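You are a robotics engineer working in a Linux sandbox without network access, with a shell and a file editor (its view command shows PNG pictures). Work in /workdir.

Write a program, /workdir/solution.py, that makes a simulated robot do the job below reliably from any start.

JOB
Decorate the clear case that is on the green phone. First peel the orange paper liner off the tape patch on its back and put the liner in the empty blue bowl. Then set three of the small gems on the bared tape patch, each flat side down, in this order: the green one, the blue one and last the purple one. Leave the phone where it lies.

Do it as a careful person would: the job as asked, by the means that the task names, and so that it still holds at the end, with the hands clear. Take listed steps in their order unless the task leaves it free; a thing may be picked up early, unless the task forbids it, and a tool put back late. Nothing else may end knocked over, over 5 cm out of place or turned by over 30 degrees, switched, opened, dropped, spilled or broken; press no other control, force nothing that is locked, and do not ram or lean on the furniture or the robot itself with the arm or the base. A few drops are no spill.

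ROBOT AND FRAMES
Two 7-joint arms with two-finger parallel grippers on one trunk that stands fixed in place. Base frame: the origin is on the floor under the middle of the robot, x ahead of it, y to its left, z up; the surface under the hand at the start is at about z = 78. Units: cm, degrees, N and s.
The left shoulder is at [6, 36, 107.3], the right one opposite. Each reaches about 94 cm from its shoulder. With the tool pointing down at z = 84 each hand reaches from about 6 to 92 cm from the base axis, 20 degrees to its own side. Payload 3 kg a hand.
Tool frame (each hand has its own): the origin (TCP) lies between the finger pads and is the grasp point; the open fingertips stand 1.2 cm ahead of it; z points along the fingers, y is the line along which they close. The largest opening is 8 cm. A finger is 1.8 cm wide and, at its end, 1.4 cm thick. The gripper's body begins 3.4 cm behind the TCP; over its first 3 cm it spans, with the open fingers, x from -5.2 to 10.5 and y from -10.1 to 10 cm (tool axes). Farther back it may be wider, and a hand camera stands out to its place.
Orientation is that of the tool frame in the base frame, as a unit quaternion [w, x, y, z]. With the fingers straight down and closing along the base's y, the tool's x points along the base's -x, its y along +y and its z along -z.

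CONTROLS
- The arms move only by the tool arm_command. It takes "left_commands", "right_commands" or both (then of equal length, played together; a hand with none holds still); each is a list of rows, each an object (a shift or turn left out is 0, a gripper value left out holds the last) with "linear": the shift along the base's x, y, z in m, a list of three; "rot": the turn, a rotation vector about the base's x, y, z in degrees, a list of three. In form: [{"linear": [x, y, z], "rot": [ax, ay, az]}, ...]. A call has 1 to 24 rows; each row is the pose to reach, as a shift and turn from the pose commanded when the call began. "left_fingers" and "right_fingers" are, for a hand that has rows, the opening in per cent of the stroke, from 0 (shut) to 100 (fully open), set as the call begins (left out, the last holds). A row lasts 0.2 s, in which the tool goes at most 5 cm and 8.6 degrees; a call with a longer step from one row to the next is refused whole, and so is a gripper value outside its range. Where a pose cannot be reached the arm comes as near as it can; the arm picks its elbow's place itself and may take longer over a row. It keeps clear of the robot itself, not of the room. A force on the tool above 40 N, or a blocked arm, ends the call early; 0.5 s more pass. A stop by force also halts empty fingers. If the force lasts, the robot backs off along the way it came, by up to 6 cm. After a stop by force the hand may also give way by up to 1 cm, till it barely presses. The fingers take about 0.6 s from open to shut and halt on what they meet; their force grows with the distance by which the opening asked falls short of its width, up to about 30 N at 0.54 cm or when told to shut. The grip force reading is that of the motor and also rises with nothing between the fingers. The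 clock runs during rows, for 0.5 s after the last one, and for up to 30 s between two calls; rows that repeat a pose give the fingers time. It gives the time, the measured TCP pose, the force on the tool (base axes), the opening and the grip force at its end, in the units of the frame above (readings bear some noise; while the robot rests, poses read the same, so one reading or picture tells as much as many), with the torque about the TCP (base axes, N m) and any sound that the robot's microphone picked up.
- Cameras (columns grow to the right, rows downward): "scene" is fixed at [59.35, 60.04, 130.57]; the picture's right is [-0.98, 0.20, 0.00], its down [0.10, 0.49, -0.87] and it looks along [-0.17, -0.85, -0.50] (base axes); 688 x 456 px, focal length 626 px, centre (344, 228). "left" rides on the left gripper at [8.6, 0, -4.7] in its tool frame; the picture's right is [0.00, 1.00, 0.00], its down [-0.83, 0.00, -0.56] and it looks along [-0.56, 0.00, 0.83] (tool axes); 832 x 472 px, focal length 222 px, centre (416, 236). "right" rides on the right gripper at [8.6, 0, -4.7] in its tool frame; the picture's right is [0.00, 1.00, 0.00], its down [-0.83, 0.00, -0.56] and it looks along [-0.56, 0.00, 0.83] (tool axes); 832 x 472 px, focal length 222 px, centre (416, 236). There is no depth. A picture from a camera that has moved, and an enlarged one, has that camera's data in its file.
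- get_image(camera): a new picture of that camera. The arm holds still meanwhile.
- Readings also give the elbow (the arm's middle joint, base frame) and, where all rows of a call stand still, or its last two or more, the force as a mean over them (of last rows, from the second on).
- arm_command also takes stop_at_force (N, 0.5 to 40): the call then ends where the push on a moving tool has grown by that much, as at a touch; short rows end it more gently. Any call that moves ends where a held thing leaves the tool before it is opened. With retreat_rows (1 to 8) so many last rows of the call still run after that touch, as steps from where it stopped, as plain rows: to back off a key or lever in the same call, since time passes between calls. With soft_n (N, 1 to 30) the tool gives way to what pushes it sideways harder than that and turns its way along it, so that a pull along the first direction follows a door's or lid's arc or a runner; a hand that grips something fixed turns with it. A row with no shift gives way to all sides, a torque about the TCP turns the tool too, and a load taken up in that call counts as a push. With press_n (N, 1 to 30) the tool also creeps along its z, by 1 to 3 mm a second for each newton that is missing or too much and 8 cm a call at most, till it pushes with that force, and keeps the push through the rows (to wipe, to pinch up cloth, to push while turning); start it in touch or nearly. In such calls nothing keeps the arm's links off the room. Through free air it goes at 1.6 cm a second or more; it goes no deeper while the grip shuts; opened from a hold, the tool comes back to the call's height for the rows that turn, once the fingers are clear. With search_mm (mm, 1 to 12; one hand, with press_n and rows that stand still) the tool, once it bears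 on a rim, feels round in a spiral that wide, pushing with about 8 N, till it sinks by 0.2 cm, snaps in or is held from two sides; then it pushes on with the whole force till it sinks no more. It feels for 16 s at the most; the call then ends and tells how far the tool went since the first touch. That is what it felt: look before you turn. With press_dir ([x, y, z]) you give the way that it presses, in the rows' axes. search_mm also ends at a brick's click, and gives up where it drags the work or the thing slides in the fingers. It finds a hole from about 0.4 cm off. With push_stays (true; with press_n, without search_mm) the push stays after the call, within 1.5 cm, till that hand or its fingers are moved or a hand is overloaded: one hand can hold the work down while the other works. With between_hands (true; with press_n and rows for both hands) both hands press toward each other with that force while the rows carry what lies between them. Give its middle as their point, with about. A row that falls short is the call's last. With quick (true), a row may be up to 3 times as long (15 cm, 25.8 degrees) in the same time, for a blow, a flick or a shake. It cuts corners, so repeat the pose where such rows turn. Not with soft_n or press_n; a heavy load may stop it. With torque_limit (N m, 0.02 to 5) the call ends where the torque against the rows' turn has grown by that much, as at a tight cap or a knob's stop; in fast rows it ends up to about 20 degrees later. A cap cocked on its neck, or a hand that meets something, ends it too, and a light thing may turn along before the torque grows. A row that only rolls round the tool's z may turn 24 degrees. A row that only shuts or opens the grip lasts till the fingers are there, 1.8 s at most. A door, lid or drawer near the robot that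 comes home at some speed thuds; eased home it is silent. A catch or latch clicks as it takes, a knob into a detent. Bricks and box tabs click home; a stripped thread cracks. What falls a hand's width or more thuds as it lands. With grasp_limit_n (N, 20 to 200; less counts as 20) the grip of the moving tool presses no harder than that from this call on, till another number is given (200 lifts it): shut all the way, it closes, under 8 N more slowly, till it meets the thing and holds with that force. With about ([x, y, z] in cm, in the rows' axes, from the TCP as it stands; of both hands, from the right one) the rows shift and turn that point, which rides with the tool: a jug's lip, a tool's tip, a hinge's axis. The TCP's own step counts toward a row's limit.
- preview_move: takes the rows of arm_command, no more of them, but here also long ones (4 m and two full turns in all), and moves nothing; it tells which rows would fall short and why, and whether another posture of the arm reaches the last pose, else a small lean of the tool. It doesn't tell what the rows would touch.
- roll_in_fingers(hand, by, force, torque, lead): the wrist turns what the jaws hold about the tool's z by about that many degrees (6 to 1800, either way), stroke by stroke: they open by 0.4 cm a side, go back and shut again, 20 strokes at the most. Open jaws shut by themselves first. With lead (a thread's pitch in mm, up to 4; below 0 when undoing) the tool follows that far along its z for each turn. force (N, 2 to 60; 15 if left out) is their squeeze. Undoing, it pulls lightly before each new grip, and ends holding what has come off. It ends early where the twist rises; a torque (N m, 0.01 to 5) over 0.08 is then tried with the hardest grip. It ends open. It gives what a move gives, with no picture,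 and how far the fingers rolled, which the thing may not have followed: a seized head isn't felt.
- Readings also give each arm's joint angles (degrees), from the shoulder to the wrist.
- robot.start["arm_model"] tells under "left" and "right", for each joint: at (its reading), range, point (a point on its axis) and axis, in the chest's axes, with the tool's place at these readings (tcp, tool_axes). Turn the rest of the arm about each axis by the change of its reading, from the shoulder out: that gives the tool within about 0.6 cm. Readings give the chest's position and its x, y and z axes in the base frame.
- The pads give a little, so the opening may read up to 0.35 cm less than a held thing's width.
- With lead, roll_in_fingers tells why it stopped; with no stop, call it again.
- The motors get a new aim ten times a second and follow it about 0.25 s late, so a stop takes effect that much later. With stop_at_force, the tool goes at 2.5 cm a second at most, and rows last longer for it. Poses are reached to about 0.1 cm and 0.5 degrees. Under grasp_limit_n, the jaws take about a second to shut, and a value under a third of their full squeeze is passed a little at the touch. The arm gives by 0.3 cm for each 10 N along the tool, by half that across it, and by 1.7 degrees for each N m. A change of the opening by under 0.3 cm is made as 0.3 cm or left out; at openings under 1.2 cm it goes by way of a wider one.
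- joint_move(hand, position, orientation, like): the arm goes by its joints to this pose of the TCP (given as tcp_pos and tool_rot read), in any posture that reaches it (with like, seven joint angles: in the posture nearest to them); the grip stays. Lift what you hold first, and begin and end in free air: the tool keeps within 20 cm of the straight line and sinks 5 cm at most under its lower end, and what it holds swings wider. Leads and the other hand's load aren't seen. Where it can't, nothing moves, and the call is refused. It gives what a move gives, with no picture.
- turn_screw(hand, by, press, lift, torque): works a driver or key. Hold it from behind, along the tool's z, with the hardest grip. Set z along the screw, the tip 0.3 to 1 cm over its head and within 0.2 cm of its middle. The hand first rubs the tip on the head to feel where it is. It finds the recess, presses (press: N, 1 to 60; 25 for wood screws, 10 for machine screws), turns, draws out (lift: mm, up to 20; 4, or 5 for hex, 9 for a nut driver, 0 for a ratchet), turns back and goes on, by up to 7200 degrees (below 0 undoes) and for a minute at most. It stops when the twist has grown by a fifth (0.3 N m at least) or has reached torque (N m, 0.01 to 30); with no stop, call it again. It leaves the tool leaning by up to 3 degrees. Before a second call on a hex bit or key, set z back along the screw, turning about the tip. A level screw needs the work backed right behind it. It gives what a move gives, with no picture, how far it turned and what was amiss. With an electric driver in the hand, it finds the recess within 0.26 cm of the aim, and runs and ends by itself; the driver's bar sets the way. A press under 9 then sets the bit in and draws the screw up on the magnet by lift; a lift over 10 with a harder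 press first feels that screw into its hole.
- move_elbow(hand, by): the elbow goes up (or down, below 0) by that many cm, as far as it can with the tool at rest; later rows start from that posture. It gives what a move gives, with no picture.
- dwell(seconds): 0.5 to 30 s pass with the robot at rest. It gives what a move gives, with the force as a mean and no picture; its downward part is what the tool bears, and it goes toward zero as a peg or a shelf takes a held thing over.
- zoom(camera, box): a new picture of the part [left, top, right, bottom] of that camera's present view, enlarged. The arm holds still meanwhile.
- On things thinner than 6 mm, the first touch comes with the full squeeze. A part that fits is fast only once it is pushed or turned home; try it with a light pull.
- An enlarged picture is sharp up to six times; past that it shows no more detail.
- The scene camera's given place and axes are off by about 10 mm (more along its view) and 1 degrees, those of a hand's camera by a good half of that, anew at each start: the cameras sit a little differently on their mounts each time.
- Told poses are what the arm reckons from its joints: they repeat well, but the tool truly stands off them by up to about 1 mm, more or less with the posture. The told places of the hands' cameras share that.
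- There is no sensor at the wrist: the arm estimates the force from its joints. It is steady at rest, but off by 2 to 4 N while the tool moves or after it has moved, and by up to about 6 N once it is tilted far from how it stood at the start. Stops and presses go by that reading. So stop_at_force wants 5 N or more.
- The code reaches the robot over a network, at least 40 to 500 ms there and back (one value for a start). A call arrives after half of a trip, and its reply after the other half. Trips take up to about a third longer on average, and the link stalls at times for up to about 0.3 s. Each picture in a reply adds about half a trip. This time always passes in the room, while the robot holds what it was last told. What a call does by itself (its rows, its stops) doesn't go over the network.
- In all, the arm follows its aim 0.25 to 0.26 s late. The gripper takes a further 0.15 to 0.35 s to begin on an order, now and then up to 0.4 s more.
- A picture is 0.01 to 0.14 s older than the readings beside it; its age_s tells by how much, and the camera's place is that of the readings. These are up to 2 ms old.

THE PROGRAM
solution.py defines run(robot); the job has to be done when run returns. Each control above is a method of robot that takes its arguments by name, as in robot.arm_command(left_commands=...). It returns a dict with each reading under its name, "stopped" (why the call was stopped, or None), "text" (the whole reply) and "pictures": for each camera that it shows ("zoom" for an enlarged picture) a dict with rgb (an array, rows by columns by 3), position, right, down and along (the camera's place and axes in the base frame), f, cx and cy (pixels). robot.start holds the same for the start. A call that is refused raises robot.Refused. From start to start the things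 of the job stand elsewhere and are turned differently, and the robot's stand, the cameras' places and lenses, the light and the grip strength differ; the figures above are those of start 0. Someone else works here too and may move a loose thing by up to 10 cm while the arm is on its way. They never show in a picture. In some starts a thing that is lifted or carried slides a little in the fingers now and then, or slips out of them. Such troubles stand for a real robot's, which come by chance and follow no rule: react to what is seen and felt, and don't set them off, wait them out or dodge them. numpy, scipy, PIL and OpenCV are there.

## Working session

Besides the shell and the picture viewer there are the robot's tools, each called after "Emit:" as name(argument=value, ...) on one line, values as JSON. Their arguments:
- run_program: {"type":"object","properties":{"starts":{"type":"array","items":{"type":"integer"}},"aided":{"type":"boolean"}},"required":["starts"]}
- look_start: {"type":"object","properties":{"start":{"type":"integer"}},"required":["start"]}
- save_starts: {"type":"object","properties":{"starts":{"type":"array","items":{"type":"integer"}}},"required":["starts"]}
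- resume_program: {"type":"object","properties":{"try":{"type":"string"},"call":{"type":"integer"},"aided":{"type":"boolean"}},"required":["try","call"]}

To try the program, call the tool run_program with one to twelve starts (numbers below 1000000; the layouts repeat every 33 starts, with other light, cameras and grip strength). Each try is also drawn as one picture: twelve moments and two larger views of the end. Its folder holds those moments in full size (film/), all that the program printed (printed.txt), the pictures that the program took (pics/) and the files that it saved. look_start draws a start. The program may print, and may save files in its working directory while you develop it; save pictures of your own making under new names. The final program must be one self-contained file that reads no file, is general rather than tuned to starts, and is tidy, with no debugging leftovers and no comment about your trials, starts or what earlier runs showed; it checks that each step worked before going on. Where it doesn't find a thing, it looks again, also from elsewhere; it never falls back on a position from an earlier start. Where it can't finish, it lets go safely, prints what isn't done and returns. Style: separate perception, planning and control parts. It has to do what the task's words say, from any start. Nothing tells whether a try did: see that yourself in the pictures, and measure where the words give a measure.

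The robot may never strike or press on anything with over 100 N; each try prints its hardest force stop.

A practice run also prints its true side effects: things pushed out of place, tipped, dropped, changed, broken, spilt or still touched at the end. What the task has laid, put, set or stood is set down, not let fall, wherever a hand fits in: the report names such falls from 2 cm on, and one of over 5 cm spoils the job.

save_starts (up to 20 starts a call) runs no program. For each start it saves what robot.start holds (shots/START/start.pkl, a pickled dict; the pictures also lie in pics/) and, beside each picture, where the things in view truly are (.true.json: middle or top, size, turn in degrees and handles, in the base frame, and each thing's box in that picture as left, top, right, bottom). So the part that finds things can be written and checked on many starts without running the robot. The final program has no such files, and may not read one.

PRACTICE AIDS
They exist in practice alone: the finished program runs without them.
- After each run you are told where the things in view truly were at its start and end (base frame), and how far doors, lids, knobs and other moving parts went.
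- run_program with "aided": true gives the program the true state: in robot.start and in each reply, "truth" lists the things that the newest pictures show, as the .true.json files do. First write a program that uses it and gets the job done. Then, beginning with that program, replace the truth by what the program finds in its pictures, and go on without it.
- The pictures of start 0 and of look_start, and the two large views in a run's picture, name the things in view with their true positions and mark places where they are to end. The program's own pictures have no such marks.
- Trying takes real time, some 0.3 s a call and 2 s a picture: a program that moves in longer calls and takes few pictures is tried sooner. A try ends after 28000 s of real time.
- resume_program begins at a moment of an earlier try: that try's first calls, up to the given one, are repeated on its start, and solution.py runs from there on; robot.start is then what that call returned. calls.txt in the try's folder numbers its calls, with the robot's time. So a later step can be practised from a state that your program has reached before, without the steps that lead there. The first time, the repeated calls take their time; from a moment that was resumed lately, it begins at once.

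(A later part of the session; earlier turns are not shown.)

```bash
cd /workdir && mkdir -p tmp && cat > tmp/summ.py <<'E'
import pickle,json,glob,numpy as np
from PIL import Image
import os
for i in range(33):
    if not os.path.exists(f'shots/{i}'): continue
    s=pickle.load(open(f'shots/{i}/start.pkl','rb'))
    th={}
    for c in ['scene','left','right']:
        for t in json.load(open(f'shots/{i}/pics/000_{c}.true.json'))['things']:
            th[(t['name'],str(t.get('centre',t.get('top'))))]=t
    print(i,'L',s['left_tcp_pos'],s['left_tool_rot'],'R',s['right_tcp_pos'],s['right_tool_rot'],'chest',s['chest position'], 'cam', s['pictures']['scene']['position'])
    for (n,_),t in sorted(th.items()):
        if n in('orange tape liner','soaking bowl','flat-back gem','taped case back','clear phone case','water bead pouch'):
            print('    ',n,t.get('centre',t.get('top')),t.get('size'),t.get('yaw'),t.get('tilt'),t.get('own_corners',''))
E
python3 tmp/summ.py
```

```text
0 L [59.89, 14.35, 104.8] [0.0, 0.0, 1.0, 0.0] R [50.48, -25.15, 101.14] [0.0, 0.0, 1.0, 0.0] chest [0.01, 0.0, 107.29] cam [ 59.35  60.04 130.57]
     clear phone case [69.9, 0.1, 78.5] [7.9, 15.6, 1.0] -86.0 0 
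     flat-back gem [39.6, 1.8, 78.2] [1.6, 1.5, 0.5] 6.0 0 
     flat-back gem [55.6, -4.5, 78.2] [1.6, 1.5, 0.5] -76.0 0 
     flat-back gem [61.7, -8.4, 78.2] [1.6, 1.5, 0.5] 21.0 0 
     orange tape liner [68.6, -0.1, 79.0] None None None [[63.1, 2.1, 79.0], [63.5, -3.0, 79.0], [74.0, -2.2, 79.0], [73.6, 2.9, 79.0]]
     soaking bowl [41.3, -10.8, 81.0] [13.2, 12.9, 5.9] 66.0 0 
     taped case back [68.7, 0.0, 79.0] [7.8, 12.4] -86.0 None 
     water bead pouch [69.7, 11.4, 78.6] None None None 
1 L [42.58, 33.78, 105.35] [0.001, 0.0, 1.0, -0.001] R [62.63, -20.14, 105.29] [0.0, 0.0, 1.0, 0.0] chest [-0.0, -0.01, 107.29] cam [ 67.92  68.18 140.4 ]
     flat-back gem [30.3, 18.0, 78.2] [1.6, 1.5, 0.5] -92.0 0 
     flat-back gem [36.6, 27.0, 78.2] [1.6, 1.5, 0.5] -145.0 0 
     flat-back gem [73.8, -0.1, 78.2] [1.6, 1.5, 0.5] -170.0 0 
     flat-back gem [87.1, -8.2, 78.6] [1.6, 1.5, 0.5] -39.0 0 
     flat-back gem [88.5, -12.3, 78.6] [1.6, 1.5, 0.5] -90.0 0 
     orange tape liner [63.6, 9.9, 79.0] None None None [[58.2, 12.1, 79.0], [58.5, 7.0, 79.0], [69.0, 7.8, 79.0], [68.6, 12.9, 79.0]]
     soaking bowl [37.6, -10.4, 81.0] [13.2, 12.9, 5.9] -60.0 0 
     taped case back [63.7, 10.0, 79.0] [7.8, 12.4] -86.0 None 
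     water bead pouch [64.7, 21.4, 78.6] None None None 
2 L [63.67, 25.4, 99.76] [0.0, 0.0, 1.0, 0.0] R [48.55, -20.73, 101.57] [-0.001, 0.001, 1.0, -0.001] chest [0.01, 0.0, 107.29] cam [ 16.98  62.53 138.23]
     clear phone case [64.9, 0.1, 78.5] [7.9, 15.6, 1.0] -86.0 0 
     flat-back gem [34.4, 6.6, 78.2] [1.6, 1.5, 0.5] 9.0 0 
     flat-back gem [50.4, 15.4, 78.2] [1.6, 1.5, 0.5] -138.0 0 
     flat-back gem [65.1, -13.8, 78.2] [1.6, 1.5, 0.5] 76.0 0 
     orange tape liner [63.6, -0.1, 79.0] None None None [[58.1, 2.1, 79.0], [58.5, -3.0, 79.0], [69.0, -2.2, 79.0], [68.6, 2.9, 79.0]]
     soaking bowl [36.2, -4.7, 81.0] [13.2, 12.9, 5.9] 3.0 0 
     taped case back [63.7, 0.0, 79.0] [7.8, 12.4] -86.0 None 
     water bead pouch [64.7, 11.4, 78.6] None None None 
3 L [46.48, 30.59, 97.93] [0.0, 0.001, 1.0, 0.0] R [59.52, -18.31, 104.26] [0.0, 0.0, 1.0, 0.0] chest [0.01, -0.0, 107.32] cam [ 67.67  66.63 132.73]
     clear phone case [64.9, 10.1, 78.5] [7.9, 15.6, 1.0] -86.0 0 
     flat-back gem [26.8, 23.1, 78.2] [1.6, 1.5, 0.5] 15.0 0 
     flat-back gem [52.3, 12.9, 78.2] [1.6, 1.5, 0.5] -2.0 0 
     flat-back gem [63.5, 0.2, 78.2] [1.6, 1.5, 0.5] -146.0 0 
     flat-back gem [87.1, -8.1, 78.6] [1.6, 1.5, 0.5] -39.0 0 
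     orange tape liner [63.6, 9.9, 79.0] None None None [[58.1, 12.1, 79.0], [58.5, 7.0, 79.0], [69.0, 7.8, 79.0], [68.6, 12.9, 79.0]]
     soaking bowl [40.5, -4.5, 81.0] [13.2, 12.9, 5.9] -34.0 0 
     taped case back [63.7, 10.0, 79.0] [7.8, 12.4] -86.0 None 
     water bead pouch [64.7, 21.4, 78.6] None None None 
4 L [52.34, 14.08, 103.35] [0.0, 0.0, 1.0, 0.0] R [49.65, -26.17, 102.45] [0.001, 0.0, 1.0, 0.0] chest [0.01, 0.0, 107.28] cam [ 88.34  33.44 142.  ]
     clear phone case [64.9, 0.1, 78.5] [7.9, 15.6, 1.0] -86.0 0 
     flat-back gem [51.1, 1.6, 78.2] [1.6, 1.5, 0.5] 74.0 0 
     flat-back gem [51.7, 18.1, 78.2] [1.6, 1.5, 0.5] -60.0 0 
     flat-back gem [69.8, -16.1, 78.2] [1.6, 1.5, 0.5] -142.0 0 
     orange tape liner [63.6, -0.1, 79.0] None None None [[58.1, 2.1, 79.0], [58.5, -3.0, 79.0], [69.0, -2.2, 79.0], [68.6, 2.9, 79.0]]
     soaking bowl [32.6, -28.6, 81.0] [13.2, 12.9, 5.9] 129.0 0 
     taped case back [63.7, 0.0, 79.0] [7.8, 12.4] -86.0 None 
     water bead pouch [64.7, 11.4, 78.6] None None None 
5 L [61.2, 25.59, 99.08] [-0.001, 0.0, 1.0, 0.0] R [56.94, -24.7, 98.26] [0.0, 0.0, 1.0, 0.0] chest [0.0, 0.0, 107.29] cam [ 31.86  77.36 138.34]
     clear phone case [64.9, 5.1, 78.5] [7.9, 15.6, 1.0] -86.0 0 
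     flat-back gem [48.8, 36.5, 78.2] [1.6, 1.5, 0.5] -90.0 0 
     flat-back gem [53.6, 5.7, 78.2] [1.6, 1.5, 0.5] -51.0 0 
     flat-back gem [76.3, 3.3, 78.2] [1.6, 1.5, 0.5] 5.0 0 
     orange tape liner [63.6, 4.9, 79.0] None None None [[58.2, 7.1, 79.0], [58.5, 2.0, 79.0], [69.0, 2.8, 79.0], [68.6, 7.9, 79.0]]
     soaking bowl [37.1, -28.2, 81.0] [13.2, 12.9, 5.9] -99.0 0 
     taped case back [63.7, 5.0, 79.0] [7.8, 12.4] -86.0 None 
     water bead pouch [64.7, 16.4, 78.6] None None None 
6 L [59.84, 26.18, 99.44] [0.001, 0.0, 1.0, 0.0] R [63.31, -24.07, 97.63] [0.0, 0.0, 1.0, 0.0] chest [-0.01, -0.02, 107.3] cam [ 44.46  74.4  125.31]
     clear phone case [74.9, 5.1, 78.5] [7.9, 15.6, 1.0] -86.0 0 
     flat-back gem [43.4, 18.2, 78.2] [1.6, 1.5, 0.5] -90.0 0 
     flat-back gem [53.3, 31.5, 78.2] [1.6, 1.5, 0.5] -3.0 0 
     flat-back gem [62.0, -7.9, 78.2] [1.6, 1.5, 0.5] -59.0 0 
     orange tape liner [73.6, 4.9, 79.0] None None None [[68.2, 7.1, 79.0], [68.5, 2.0, 79.0], [79.0, 2.8, 79.0], [78.6, 7.9, 79.0]]
     soaking bowl [46.8, -30.2, 81.0] [13.2, 12.9, 5.9] -144.0 0 
     taped case back [73.7, 5.0, 79.0] [7.8, 12.4] -86.0 None 
     water bead pouch [74.7, 16.4, 78.6] None None None 
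7 L [66.85, 18.58, 101.11] [0.001, -0.003, 1.0, 0.0] R [57.22, -23.52, 98.07] [0.0, 0.0, 1.0, 0.0] chest [0.0, 0.01, 107.31] cam [ 37.03  54.01 145.38]
     clear phone case [69.9, 0.1, 78.5] [7.9, 15.6, 1.0] -86.0 0 
     flat-back gem [32.7, 0.5, 78.2] [1.6, 1.5, 0.5] 62.0 0 
     flat-back gem [50.5, 23.2, 78.2] [1.6, 1.5, 0.5] 89.0 0 
     flat-back gem [67.0, -10.3, 78.2] [1.6, 1.5, 0.5] 91.0 0 
     orange tape liner [68.6, -0.1, 79.0] None None None [[63.1, 2.1, 79.0], [63.5, -3.0, 79.0], [74.0, -2.2, 79.0], [73.6, 2.9, 79.0]]
     soaking bowl [41.2, -35.7, 81.0] [13.2, 12.9, 5.9] -134.0 0 
     taped case back [68.7, 0.0, 79.0] [7.8, 12.4] -86.0 None 
     water bead pouch [69.7, 11.4, 78.6] None None None 
8 L [58.98, 22.08, 102.5] [0.0, 0.0, 1.0, 0.0] R [48.54, -27.34, 100.03] [0.001, -0.003, 1.0, -0.002] chest [-0.01, -0.0, 107.3] cam [ 37.73  70.05 118.02]
     clear phone case [64.9, 0.1, 78.5] [7.9, 15.6, 1.0] -86.0 0 
     flat-back gem [26.4, 2.6, 78.2] [1.6, 1.5, 0.5] -124.0 0 
     flat-back gem [41.0, 20.1, 78.2] [1.6, 1.5, 0.5] 21.0 0 
     flat-back gem [48.4, -11.9, 78.2] [1.6, 1.5, 0.5] -51.0 0 
     orange tape liner [63.6, -0.1, 79.0] None None None [[58.1, 2.1, 79.0], [58.5, -3.0, 79.0], [69.0, -2.2, 79.0], [68.6, 2.9, 79.0]]
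     soaking bowl [43.9, -38.8, 81.0] [13.2, 12.9, 5.9] 93.0 0 
     taped case back [63.7, 0.0, 79.0] [7.8, 12.4] -86.0 None 
     water bead pouch [64.7, 11.4, 78.6] None None None 
9 L [52.18, 19.77, 97.37] [0.0, 0.0, 1.0, 0.0] R [53.71, -24.62, 106.84] [-0.001, 0.0, 1.0, 0.0] chest [0.01, -0.0, 107.3] cam [ 85.69  35.9  141.61]
     clear phone case [64.9, 5.1, 78.5] [7.9, 15.6, 1.0] -86.0 0 
     flat-back gem [35.9, 17.5, 78.2] [1.6, 1.5, 0.5] -3.0 0 
     flat-back gem [42.0, 3.0, 78.2] [1.6, 1.5, 0.5] 17.0 0 
     flat-back gem [59.4, -11.2, 78.2] [1.6, 1.5, 0.5] -127.0 0 
     orange tape liner [63.6, 4.9, 79.0] None None None [[58.1, 7.1, 79.0], [58.5, 2.0, 79.0], [69.0, 2.8, 79.0], [68.6, 7.9, 79.0]]
     soaking bowl [40.1, -32.1, 81.0] [13.2, 12.9, 5.9] -155.0 0 
     taped case back [63.7, 5.0, 79.0] [7.8, 12.4] -86.0 None 
     water bead pouch [64.7, 16.4, 78.6] None None None 
10 L [51.1, 33.25, 103.73] [0.0, 0.0, 1.0, 0.0] R [58.09, -22.63, 102.68] [-0.001, 0.001, 1.0, -0.001] chest [0.0, -0.01, 107.3] cam [ 94.08  39.42 153.6 ]
     clear phone case [69.9, 5.1, 78.5] [7.9, 15.6, 1.0] -86.0 0 
     flat-back gem [36.3, 9.7, 78.2] [1.6, 1.5, 0.5] -42.0 0 
     flat-back gem [59.5, 25.4, 78.2] [1.6, 1.5, 0.5] 160.0 0 
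     flat-back gem [79.9, -7.7, 78.2] [1.6, 1.5, 0.5] 61.0 0 
     orange tape liner [68.6, 4.9, 79.0] None None None [[63.2, 7.1, 79.0], [63.5, 2.0, 79.0], [74.0, 2.8, 79.0], [73.6, 7.9, 79.0]]
     soaking bowl [40.0, -7.0, 81.0] [13.2, 12.9, 5.9] -3.0 0 
     taped case back [68.7, 5.0, 79.0] [7.8, 12.4] -86.0 None 
     water bead pouch [69.7, 16.4, 78.6] None None None 
11 L [50.89, 21.51, 104.29] [-0.001, 0.001, 1.0, 0.0] R [64.76, -19.1, 99.15] [0.0, 0.0, 1.0, 0.0] chest [-0.01, -0.0, 107.31] cam [ 15.32 -62.85 138.23]
     clear phone case [64.9, 5.1, 78.5] [7.9, 15.6, 1.0] -86.0 0 
     flat-back gem [41.5, 8.6, 78.2] [1.6, 1.5, 0.5] 26.0 0 
     flat-back gem [44.8, 11.9, 78.2] [1.6, 1.5, 0.5] 88.0 0 
     flat-back gem [77.4, 3.7, 78.2] [1.6, 1.5, 0.5] 14.0 0 
     flat-back gem [87.1, -13.2, 78.6] [1.6, 1.5, 0.5] -39.0 0 
     flat-back gem [88.5, -17.3, 78.6] [1.6, 1.5, 0.5] -90.0 0 
     orange tape liner [63.6, 4.9, 79.0] None None None [[58.2, 7.1, 79.0], [58.5, 2.0, 79.0], [69.0, 2.8, 79.0], [68.6, 7.9, 79.0]]
     soaking bowl [40.5, -19.8, 81.0] [13.2, 12.9, 5.9] -82.0 0 
     taped case back [63.7, 5.0, 79.0] [7.8, 12.4] -86.0 None 
     water bead pouch [64.7, 16.4, 78.6] None None None 
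12 L [48.24, 27.11, 105.4] [0.0, 0.0, 1.0, 0.0] R [48.8, -16.75, 99.12] [0.0, 0.0, 1.0, 0.0] chest [0.01, 0.02, 107.31] cam [  9.94  69.24 132.35]
     clear phone case [59.9, 5.1, 78.5] [7.9, 15.6, 1.0] -86.0 0 
     flat-back gem [21.8, 4.4, 78.2] [1.6, 1.5, 0.5] 9.0 0 
     flat-back gem [29.9, 14.0, 78.2] [1.6, 1.5, 0.5] -32.0 0 
     flat-back gem [53.6, -1.7, 78.2] [1.6, 1.5, 0.5] 88.0 0 
     flat-back gem [82.1, -13.2, 78.6] [1.6, 1.5, 0.5] -39.0 0 
     orange tape liner [58.6, 4.9, 79.0] None None None [[53.2, 7.1, 79.0], [53.5, 2.0, 79.0], [64.0, 2.8, 79.0], [63.6, 7.9, 79.0]]
     soaking bowl [32.9, -14.6, 81.0] [13.2, 12.9, 5.9] -137.0 0 
     taped case back [58.7, 5.0, 79.0] [7.8, 12.4] -86.0 None 
     water bead pouch [59.7, 16.4, 78.6] None None None 
13 L [62.58, 27.09, 101.09] [0.0, 0.001, 1.0, 0.0] R [55.17, -23.05, 104.07] [0.001, 0.001, 1.0, 0.0] chest [0.0, 0.02, 107.31] cam [ 96.45  14.57 158.12]
     clear phone case [69.9, 0.1, 78.5] [7.9, 15.6, 1.0] -86.0 0 
     flat-back gem [35.2, -8.9, 78.2] [1.6, 1.5, 0.5] 141.0 0 
     flat-back gem [62.1, 21.9, 78.2] [1.6, 1.5, 0.5] 155.0 0 
     flat-back gem [76.8, -13.3, 78.2] [1.6, 1.5, 0.5] -26.0 0 
     orange tape liner [68.6, -0.1, 79.0] None None None [[63.2, 2.1, 79.0], [63.5, -3.0, 79.0], [74.0, -2.2, 79.0], [73.6, 2.9, 79.0]]
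     soaking bowl [47.5, -1.3, 81.0] [13.2, 12.9, 5.9] -63.0 0 
     taped case back [68.7, 0.0, 79.0] [7.8, 12.4] -86.0 None 
     water bead pouch [69.7, 11.4, 78.6] None None None 
14 L [57.38, 31.99, 98.49] [0.0, 0.0, 1.0, 0.0] R [48.74, -16.26, 102.73] [-0.002, 0.001, 1.0, 0.0] chest [-0.01, -0.01, 107.29] cam [ 79.   -29.37 149.04]
     clear phone case [59.9, 5.1, 78.5] [7.9, 15.6, 1.0] -86.0 0 
     flat-back gem [24.5, 19.8, 78.2] [1.6, 1.5, 0.5] -154.0 0 
     flat-back gem [42.0, 0.0, 78.2] [1.6, 1.5, 0.5] -71.0 0 
     flat-back gem [62.4, -10.2, 78.2] [1.6, 1.5, 0.5] 16.0 0 
     orange tape liner [58.6, 4.9, 79.0] None None None [[53.1, 7.1, 79.0], [53.5, 2.0, 79.0], [64.0, 2.8, 79.0], [63.6, 7.9, 79.0]]
     soaking bowl [38.9, 11.2, 81.0] [13.2, 12.9, 5.9] -68.0 0 
     taped case back [58.7, 5.0, 79.0] [7.8, 12.4] -86.0 None 
     water bead pouch [59.7, 16.4, 78.6] None None None 
15 L [57.49, 34.68, 104.99] [0.001, 0.0, 1.0, 0.0] R [57.01, -10.71, 102.9] [0.0, 0.0, 1.0, 0.0] chest [-0.0, 0.01, 107.29] cam [ 24.01 -55.62 147.43]
     clear phone case [64.9, 10.1, 78.5] [7.9, 15.6, 1.0] -86.0 0 
     flat-back gem [37.2, 2.7, 78.2] [1.6, 1.5, 0.5] 8.0 0 
     flat-back gem [46.4, 30.7, 78.2] [1.6, 1.5, 0.5] -112.0 0 
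     flat-back gem [63.6, -4.4, 78.2] [1.6, 1.5, 0.5] 26.0 0 
     orange tape liner [63.6, 9.9, 79.0] None None None [[58.1, 12.1, 79.0], [58.5, 7.0, 79.0], [69.0, 7.8, 79.0], [68.6, 12.9, 79.0]]
     soaking bowl [31.4, -12.4, 81.0] [13.2, 12.9, 5.9] -118.0 0 
     taped case back [63.7, 10.0, 79.0] [7.8, 12.4] -86.0 None 
     water bead pouch [64.7, 21.4, 78.6] None None None 
16 L [60.46, 34.37, 105.13] [0.0, 0.0, 1.0, 0.0] R [61.19, -18.87, 102.39] [0.0, 0.0, 1.0, 0.0] chest [0.0, -0.0, 107.3] cam [ 25.92  69.41 140.28]
     clear phone case [64.9, 5.1, 78.5] [7.9, 15.6, 1.0] -86.0 0 
     flat-back gem [41.9, 19.3, 78.2] [1.6, 1.5, 0.5] -51.0 0 
     flat-back gem [60.1, 23.3, 78.2] [1.6, 1.5, 0.5] 102.0 0 
     flat-back gem [75.3, -5.3, 78.2] [1.6, 1.5, 0.5] -178.0 0 
     orange tape liner [63.6, 4.9, 79.0] None None None [[58.2, 7.1, 79.0], [58.5, 2.0, 79.0], [69.0, 2.8, 79.0], [68.6, 7.9, 79.0]]
     soaking bowl [38.8, -25.8, 81.0] [13.2, 12.9, 5.9] 139.0 0 
     taped case back [63.7, 5.0, 79.0] [7.8, 12.4] -86.0 None 
     water bead pouch [64.7, 16.4, 78.6] None None None 
17 L [50.34, 41.14, 99.5] [0.002, 0.001, 1.0, 0.0] R [48.06, -6.67, 99.37] [0.0, 0.001, 1.0, 0.0] chest [0.0, 0.01, 107.3] cam [ 98.4  -26.61 146.75]
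     clear phone case [69.9, 10.1, 78.5] [7.9, 15.6, 1.0] -86.0 0 
     flat-back gem [45.7, 41.0, 78.2] [1.6, 1.5, 0.5] 172.0 0 
     flat-back gem [52.9, 1.7, 78.2] [1.6, 1.5, 0.5] 157.0 0 
     flat-back gem [79.7, -3.1, 78.2] [1.6, 1.5, 0.5] -8.0 0 
     orange tape liner [68.6, 9.9, 79.0] None None None [[63.2, 12.1, 79.0], [63.5, 7.0, 79.0], [74.0, 7.8, 79.0], [73.6, 12.9, 79.0]]
     soaking bowl [38.9, 14.8, 81.0] [13.2, 12.9, 5.9] 119.0 0 
     taped case back [68.7, 10.0, 79.0] [7.8, 12.4] -86.0 None 
     water bead pouch [69.7, 21.4, 78.6] None None None 
18 L [56.74, 26.39, 105.95] [0.0, 0.0, 1.0, 0.0] R [59.7, -32.39, 99.08] [0.0, 0.0, 1.0, 0.0] chest [0.0, -0.02, 107.3] cam [ 97.25 -31.78 149.1 ]
     flat-back gem [31.5, 10.6, 78.2] [1.6, 1.5, 0.5] -75.0 0 
     flat-back gem [58.9, 6.8, 78.2] [1.6, 1.5, 0.5] 54.0 0 
     flat-back gem [72.8, -9.4, 78.2] [1.6, 1.5, 0.5] 136.0 0 
     orange tape liner [68.6, -0.1, 79.0] None None None [[63.1, 2.1, 79.0], [63.5, -3.0, 79.0], [74.0, -2.2, 79.0], [73.6, 2.9, 79.0]]
     soaking bowl [45.1, -26.1, 81.0] [13.2, 12.9, 5.9] -51.0 0 
     taped case back [68.7, 0.0, 79.0] [7.8, 12.4] -86.0 None 
     water bead pouch [69.7, 11.4, 78.6] None None None 
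19 L [67.0, 17.17, 101.72] [0.0, 0.0, 1.0, 0.0] R [50.72, -32.9, 102.33] [0.0, 0.0, 1.0, 0.0] chest [-0.02, -0.0, 107.32] cam [ 49.65  57.02 139.4 ]
     clear phone case [64.9, 0.1, 78.5] [7.9, 15.6, 1.0] -86.0 0 
     flat-back gem [31.4, 2.3, 78.2] [1.6, 1.5, 0.5] -25.0 0 
     flat-back gem [33.7, -1.2, 78.2] [1.6, 1.5, 0.5] -99.0 0 
     flat-back gem [72.4, -9.6, 78.2] [1.6, 1.5, 0.5] -122.0 0 
     orange tape liner [63.6, -0.1, 79.0] None None None [[58.1, 2.1, 79.0], [58.5, -3.0, 79.0], [69.0, -2.2, 79.0], [68.6, 2.9, 79.0]]
     soaking bowl [38.7, -33.4, 81.0] [13.2, 12.9, 5.9] -158.0 0 
     taped case back [63.7, 0.0, 79.0] [7.8, 12.4] -86.0 None 
     water bead pouch [64.7, 11.4, 78.6] None None None 
20 L [48.4, 28.14, 97.67] [0.001, 0.0, 1.0, 0.0] R [50.59, -15.88, 97.81] [0.0, -0.001, 1.0, 0.0] chest [-0.0, 0.0, 107.31] cam [ 71.86  39.02 155.78]
     clear phone case [59.9, 5.1, 78.5] [7.9, 15.6, 1.0] -86.0 0 
     flat-back gem [24.8, 4.5, 78.2] [1.6, 1.5, 0.5] -97.0 0 
     flat-back gem [48.5, 15.2, 78.2] [1.6, 1.5, 0.5] 75.0 0 
     flat-back gem [59.8, -2.3, 78.2] [1.6, 1.5, 0.5] 117.0 0 
     flat-back gem [82.1, -13.1, 78.6] [1.6, 1.5, 0.5] -39.0 0 
     orange tape liner [58.6, 4.9, 79.0] None None None [[53.1, 7.1, 79.0], [53.5, 2.0, 79.0], [64.0, 2.8, 79.0], [63.6, 7.9, 79.0]]
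     soaking bowl [25.8, -11.4, 81.0] [13.2, 12.9, 5.9] -169.0 0 
     taped case back [58.7, 5.0, 79.0] [7.8, 12.4] -86.0 None 
     water bead pouch [59.7, 16.4, 78.6] None None None 
21 L [60.88, 28.7, 105.42] [0.0, 0.0, 1.0, 0.0] R [59.92, -15.95, 102.28] [0.0, 0.001, 1.0, 0.0] chest [0.0, 0.0, 107.3] cam [ 35.3   74.42 135.08]
     clear phone case [69.9, 0.1, 78.5] [7.9, 15.6, 1.0] -86.0 0 
     flat-back gem [36.6, 13.5, 78.2] [1.6, 1.5, 0.5] 115.0 0 
     flat-back gem [43.3, 23.3, 78.2] [1.6, 1.5, 0.5] -68.0 0 
     flat-back gem [55.1, -7.3, 78.2] [1.6, 1.5, 0.5] 114.0 0 
     orange tape liner [68.6, -0.1, 79.0] None None None [[63.1, 2.1, 79.0], [63.5, -3.0, 79.0], [74.0, -2.2, 79.0], [73.6, 2.9, 79.0]]
     soaking bowl [40.1, 0.9, 81.0] [13.2, 12.9, 5.9] 96.0 0 
     taped case back [68.7, 0.0, 79.0] [7.8, 12.4] -86.0 None 
     water bead pouch [69.7, 11.4, 78.6] None None None 
22 L [63.5, 27.94, 106.27] [-0.001, -0.001, 1.0, -0.001] R [62.11, -23.94, 104.52] [0.0, 0.0, 1.0, 0.0] chest [-0.03, 0.02, 107.3] cam [ 20.07  71.42 132.27]
     flat-back gem [24.2, 20.9, 78.2] [1.6, 1.5, 0.5] 15.0 0 
     flat-back gem [48.6, 2.2, 78.2] [1.6, 1.5, 0.5] -164.0 0 
     flat-back gem [73.1, -12.3, 78.2] [1.6, 1.5, 0.5] -108.0 0 
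     flat-back gem [82.1, -18.1, 78.6] [1.6, 1.5, 0.5] -39.0 0 
     flat-back gem [83.5, -22.3, 78.6] [1.6, 1.5, 0.5] -90.0 0 
     orange tape liner [58.6, -0.1, 79.0] None None None [[53.1, 2.1, 79.0], [53.5, -3.0, 79.0], [64.0, -2.2, 79.0], [63.6, 2.9, 79.0]]
     soaking bowl [34.3, -7.2, 81.0] [13.2, 12.9, 5.9] -122.0 0 
     taped case back [58.7, 0.0, 79.0] [7.8, 12.4] -86.0 None 
     water bead pouch [59.7, 11.4, 78.6] None None None 
23 L [61.16, 32.54, 101.89] [0.0, 0.002, 1.0, 0.0] R [59.77, -22.35, 101.01] [0.0, 0.001, 1.0, 0.0] chest [-0.01, -0.01, 107.28] cam [ 22.1   90.38 173.41]
     flat-back gem [29.4, 7.9, 78.2] [1.6, 1.5, 0.5] 150.0 0 
     flat-back gem [31.1, 35.2, 78.2] [1.6, 1.5, 0.5] -28.0 0 
     flat-back gem [37.5, -4.0, 78.2] [1.6, 1.5, 0.5] -49.0 0 
     orange tape liner [58.6, 4.9, 79.0] None None None [[53.2, 7.1, 79.0], [53.5, 2.0, 79.0], [64.0, 2.8, 79.0], [63.6, 7.9, 79.0]]
     soaking bowl [35.7, -24.9, 81.0] [13.2, 12.9, 5.9] 148.0 0 
     taped case back [58.7, 5.0, 79.0] [7.8, 12.4] -86.0 None 
     water bead pouch [59.7, 16.4, 78.6] None None None 
24 L [49.26, 27.58, 106.33] [0.0, 0.0, 1.0, 0.0] R [64.89, -14.21, 98.91] [0.0, 0.0, 1.0, 0.0] chest [-0.02, -0.0, 107.31] cam [ 60.5  -53.33 139.93]
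     clear phone case [59.9, 5.1, 78.5] [7.9, 15.6, 1.0] -86.0 0 
     flat-back gem [29.4, 3.1, 78.2] [1.6, 1.5, 0.5] -112.0 0 
     flat-back gem [37.9, 31.9, 78.2] [1.6, 1.5, 0.5] 157.0 0 
     flat-back gem [53.4, -11.3, 78.2] [1.6, 1.5, 0.5] 85.0 0 
     flat-back gem [82.1, -13.1, 78.6] [1.6, 1.5, 0.5] -39.0 0 
     flat-back gem [83.5, -17.3, 78.6] [1.6, 1.5, 0.5] -90.0 0 
     orange tape liner [58.6, 4.9, 79.0] None None None [[53.1, 7.1, 79.0], [53.5, 2.0, 79.0], [64.0, 2.8, 79.0], [63.6, 7.9, 79.0]]
     soaking bowl [42.0, -2.6, 81.0] [13.2, 12.9, 5.9] -19.0 0 
     taped case back [58.7, 5.0, 79.0] [7.8, 12.4] -86.0 None 
25 L [49.53, 30.83, 99.46] [0.0, 0.0, 1.0, 0.0] R [66.16, -13.72, 97.51] [0.0, 0.0, 1.0, 0.0] chest [-0.0, -0.0, 107.3] cam [ 19.95 105.22 164.26]
     clear phone case [69.9, 10.1, 78.5] [7.9, 15.6, 1.0] -86.0 0 
     flat-back gem [43.1, 16.7, 78.2] [1.6, 1.5, 0.5] 150.0 0 
     flat-back gem [44.5, 42.8, 78.2] [1.6, 1.5, 0.5] -160.0 0 
     flat-back gem [78.3, -4.7, 78.2] [1.6, 1.5, 0.5] 100.0 0 
     flat-back gem [92.1, -8.1, 78.6] [1.6, 1.5, 0.5] -39.0 0 
     flat-back gem [93.5, -12.3, 78.6] [1.6, 1.5, 0.5] -90.0 0 
     orange tape liner [68.6, 9.9, 79.0] None None None [[63.1, 12.1, 79.0], [63.5, 7.0, 79.0], [74.0, 7.8, 79.0], [73.6, 12.9, 79.0]]
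     soaking bowl [45.7, -2.0, 81.0] [13.2, 12.9, 5.9] -126.0 0 
     taped case back [68.7, 10.0, 79.0] [7.8, 12.4] -86.0 None 
     water bead pouch [69.7, 21.4, 78.6] None None None 
26 L [55.87, 23.28, 104.17] [0.001, 0.0, 1.0, 0.0] R [47.4, -21.34, 98.59] [0.0, 0.0, 1.0, 0.0] chest [-0.01, -0.01, 107.3] cam [ 93.35 -18.28 156.6 ]
     clear phone case [64.9, 5.1, 78.5] [7.9, 15.6, 1.0] -86.0 0 
     flat-back gem [51.1, 20.4, 78.2] [1.6, 1.5, 0.5] -102.0 0 
     flat-back gem [53.3, 6.4, 78.2] [1.6, 1.5, 0.5] -156.0 0 
     flat-back gem [75.6, -3.4, 78.2] [1.6, 1.5, 0.5] -89.0 0 
     orange tape liner [63.6, 4.9, 79.0] None None None [[58.2, 7.1, 79.0], [58.5, 2.0, 79.0], [69.0, 2.8, 79.0], [68.6, 7.9, 79.0]]
     soaking bowl [38.0, -18.0, 81.0] [13.2, 12.9, 5.9] -82.0 0 
     taped case back [63.7, 5.0, 79.0] [7.8, 12.4] -86.0 None 
     water bead pouch [64.7, 16.4, 78.6] None None None 
27 L [53.68, 38.25, 106.52] [0.0, 0.0, 1.0, 0.0] R [60.63, -17.36, 99.3] [0.0, 0.001, 1.0, 0.0] chest [-0.0, 0.0, 107.33] cam [  2.89  63.49 144.36]
     clear phone case [64.9, 5.1, 78.5] [7.9, 15.6, 1.0] -86.0 0 
     flat-back gem [28.8, 9.0, 78.2] [1.6, 1.5, 0.5] -123.0 0 
     flat-back gem [49.9, 25.8, 78.2] [1.6, 1.5, 0.5] -71.0 0 
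     flat-back gem [56.7, -3.6, 78.2] [1.6, 1.5, 0.5] 16.0 0 
     flat-back gem [87.1, -13.2, 78.6] [1.6, 1.5, 0.5] -39.0 0 
     flat-back gem [88.5, -17.3, 78.6] [1.6, 1.5, 0.5] -90.0 0 
     orange tape liner [63.6, 4.9, 79.0] None None None [[58.2, 7.1, 79.0], [58.5, 2.0, 79.0], [69.0, 2.8, 79.0], [68.6, 7.9, 79.0]]
     soaking bowl [34.6, -1.3, 81.0] [13.2, 12.9, 5.9] 85.0 0 
     taped case back [63.7, 5.0, 79.0] [7.8, 12.4] -86.0 None 
28 L [58.39, 35.07, 103.73] [0.0, -0.001, 1.0, 0.0] R [52.74, -24.84, 98.55] [-0.001, 0.001, 1.0, 0.0] chest [-0.02, 0.01, 107.32] cam [  7.71  65.29 138.02]
     clear phone case [69.9, 5.1, 78.5] [7.9, 15.6, 1.0] -86.0 0 
     flat-back gem [42.1, 35.0, 78.2] [1.6, 1.5, 0.5] 174.0 0 
     flat-back gem [43.0, -1.0, 78.2] [1.6, 1.5, 0.5] -139.0 0 
     flat-back gem [63.9, -2.5, 78.2] [1.6, 1.5, 0.5] 3.0 0 
     orange tape liner [68.6, 4.9, 79.0] None None None [[63.2, 7.1, 79.0], [63.5, 2.0, 79.0], [74.0, 2.8, 79.0], [73.6, 7.9, 79.0]]
     soaking bowl [39.9, -25.7, 81.0] [13.2, 12.9, 5.9] 174.0 0 
     taped case back [68.7, 5.0, 79.0] [7.8, 12.4] -86.0 None 
     water bead pouch [69.7, 16.4, 78.6] None None None 
29 L [47.92, 20.58, 107.5] [0.0, 0.0, 1.0, 0.0] R [58.97, -34.31, 103.55] [-0.001, 0.001, 1.0, 0.0] chest [0.0, -0.0, 107.29] cam [ 83.49  33.3  151.81]
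     flat-back gem [27.4, 19.3, 78.2] [1.6, 1.5, 0.5] 69.0 0 
     flat-back gem [32.1, -2.1, 78.2] [1.6, 1.5, 0.5] 83.0 0 
     flat-back gem [75.9, -11.3, 78.2] [1.6, 1.5, 0.5] -59.0 0 
     orange tape liner [63.6, -0.1, 79.0] None None None [[58.2, 2.1, 79.0], [58.5, -3.0, 79.0], [69.0, -2.2, 79.0], [68.6, 2.9, 79.0]]
     soaking bowl [38.7, -18.5, 81.0] [13.2, 12.9, 5.9] -120.0 0 
     taped case back [63.7, 0.0, 79.0] [7.8, 12.4] -86.0 None 
     water bead pouch [64.7, 11.4, 78.6] None None None 
30 L [50.41, 24.19, 107.68] [0.0, 0.0, 1.0, 0.0] R [51.23, -15.78, 102.77] [0.0, 0.0, 1.0, 0.0] chest [-0.0, 0.01, 107.31] cam [ 82.17 -30.36 156.36]
     clear phone case [59.9, 5.1, 78.5] [7.9, 15.6, 1.0] -86.0 0 
     flat-back gem [21.8, 17.2, 78.2] [1.6, 1.5, 0.5] -148.0 0 
     flat-back gem [44.7, 11.9, 78.2] [1.6, 1.5, 0.5] -70.0 0 
     flat-back gem [72.7, -9.7, 78.2] [1.6, 1.5, 0.5] 136.0 0 
     flat-back gem [82.1, -13.2, 78.6] [1.6, 1.5, 0.5] -39.0 0 
     orange tape liner [58.6, 4.9, 79.0] None None None [[53.2, 7.1, 79.0], [53.5, 2.0, 79.0], [64.0, 2.8, 79.0], [63.6, 7.9, 79.0]]
     soaking bowl [33.2, 0.5, 81.0] [13.2, 12.9, 5.9] -144.0 0 
     taped case back [58.7, 5.0, 79.0] [7.8, 12.4] -86.0 None 
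     water bead pouch [59.7, 16.4, 78.6] None None None 
31 L [60.84, 28.33, 99.59] [0.0, 0.0, 1.0, 0.0] R [58.62, -26.54, 103.08] [0.0, 0.0, 1.0, 0.0] chest [-0.0, -0.0, 107.32] cam [ 95.46  31.77 144.81]
     clear phone case [69.9, 0.1, 78.5] [7.9, 15.6, 1.0] -86.0 0 
     flat-back gem [36.5, -3.1, 78.2] [1.6, 1.5, 0.5] -100.0 0 
     flat-back gem [47.0, 28.5, 78.2] [1.6, 1.5, 0.5] 155.0 0 
     flat-back gem [71.0, -14.4, 78.2] [1.6, 1.5, 0.5] 116.0 0 
     orange tape liner [68.6, -0.1, 79.0] None None None [[63.1, 2.1, 79.0], [63.5, -3.0, 79.0], [74.0, -2.2, 79.0], [73.6, 2.9, 79.0]]
     soaking bowl [47.1, -31.0, 81.0] [13.2, 12.9, 5.9] 51.0 0 
     taped case back [68.7, 0.0, 79.0] [7.8, 12.4] -86.0 None 
     water bead pouch [69.7, 11.4, 78.6] None None None 
32 L [42.71, 28.55, 102.28] [-0.001, 0.0, 1.0, 0.001] R [51.84, -20.23, 102.03] [-0.001, 0.0, 1.0, 0.0] chest [-0.01, 0.02, 107.29] cam [ 61.88  65.99 137.5 ]
     clear phone case [69.9, 5.1, 78.5] [7.9, 15.6, 1.0] -86.0 0 
     flat-back gem [44.5, 25.8, 78.2] [1.6, 1.5, 0.5] -156.0 0 
     flat-back gem [56.6, 1.5, 78.2] [1.6, 1.5, 0.5] 74.0 0 
     flat-back gem [68.9, -4.3, 78.2] [1.6, 1.5, 0.5] -120.0 0 
     orange tape liner [68.6, 4.9, 79.0] None None None [[63.1, 7.1, 79.0], [63.5, 2.0, 79.0], [74.0, 2.8, 79.0], [73.6, 7.9, 79.0]]
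     soaking bowl [38.4, 7.7, 81.0] [13.2, 12.9, 5.9] 141.0 0 
     taped case back [68.7, 5.0, 79.0] [7.8, 12.4] -86.0 None 
     water bead pouch [69.7, 16.4, 78.6] None None None 
```

```bash
cd /workdir && cat > tmp/mont.py <<'E'
import sys,numpy as np
from PIL import Image, ImageDraw
def mont(files,out,cols,scale=1.0,labels=None):
    ims=[Image.open(f).convert('RGB') if isinstance(f,str) else Image.fromarray(f) for f in files]
    w=max(i.width for i in ims);h=max(i.height for i in ims)
    w=int(w*scale);h=int(h*scale)
    rows=(len(ims)+cols-1)//cols
    M=Image.new('RGB',(w*cols,h*rows))
    for k,i in enumerate(ims):
        i=i.resize((int(i.width*scale),int(i.height*scale)),Image.LANCZOS)
        d=ImageDraw.Draw(i); d.text((3,3),str(labels[k]) if labels else (files[k] if isinstance(files[k],str) else str(k)),fill=(255,0,0))
        M.paste(i,((k%cols)*w,(k//cols)*h))
    M.save(out)
if __name__=='__main__':
    mont(sys.argv[4:],sys.argv[1],int(sys.argv[2]),float(sys.argv[3]))
E
python3 tmp/mont.py tmp/m1.png 3 0.9 shots/{1,2,3,4,5,11,13,14,25}/pics/000_scene.png
python3 tmp/mont.py tmp/m2.png 2 1 shots/{1,2,3,4,5,11}/pics/000_left.png
```

```text
(no output)
```

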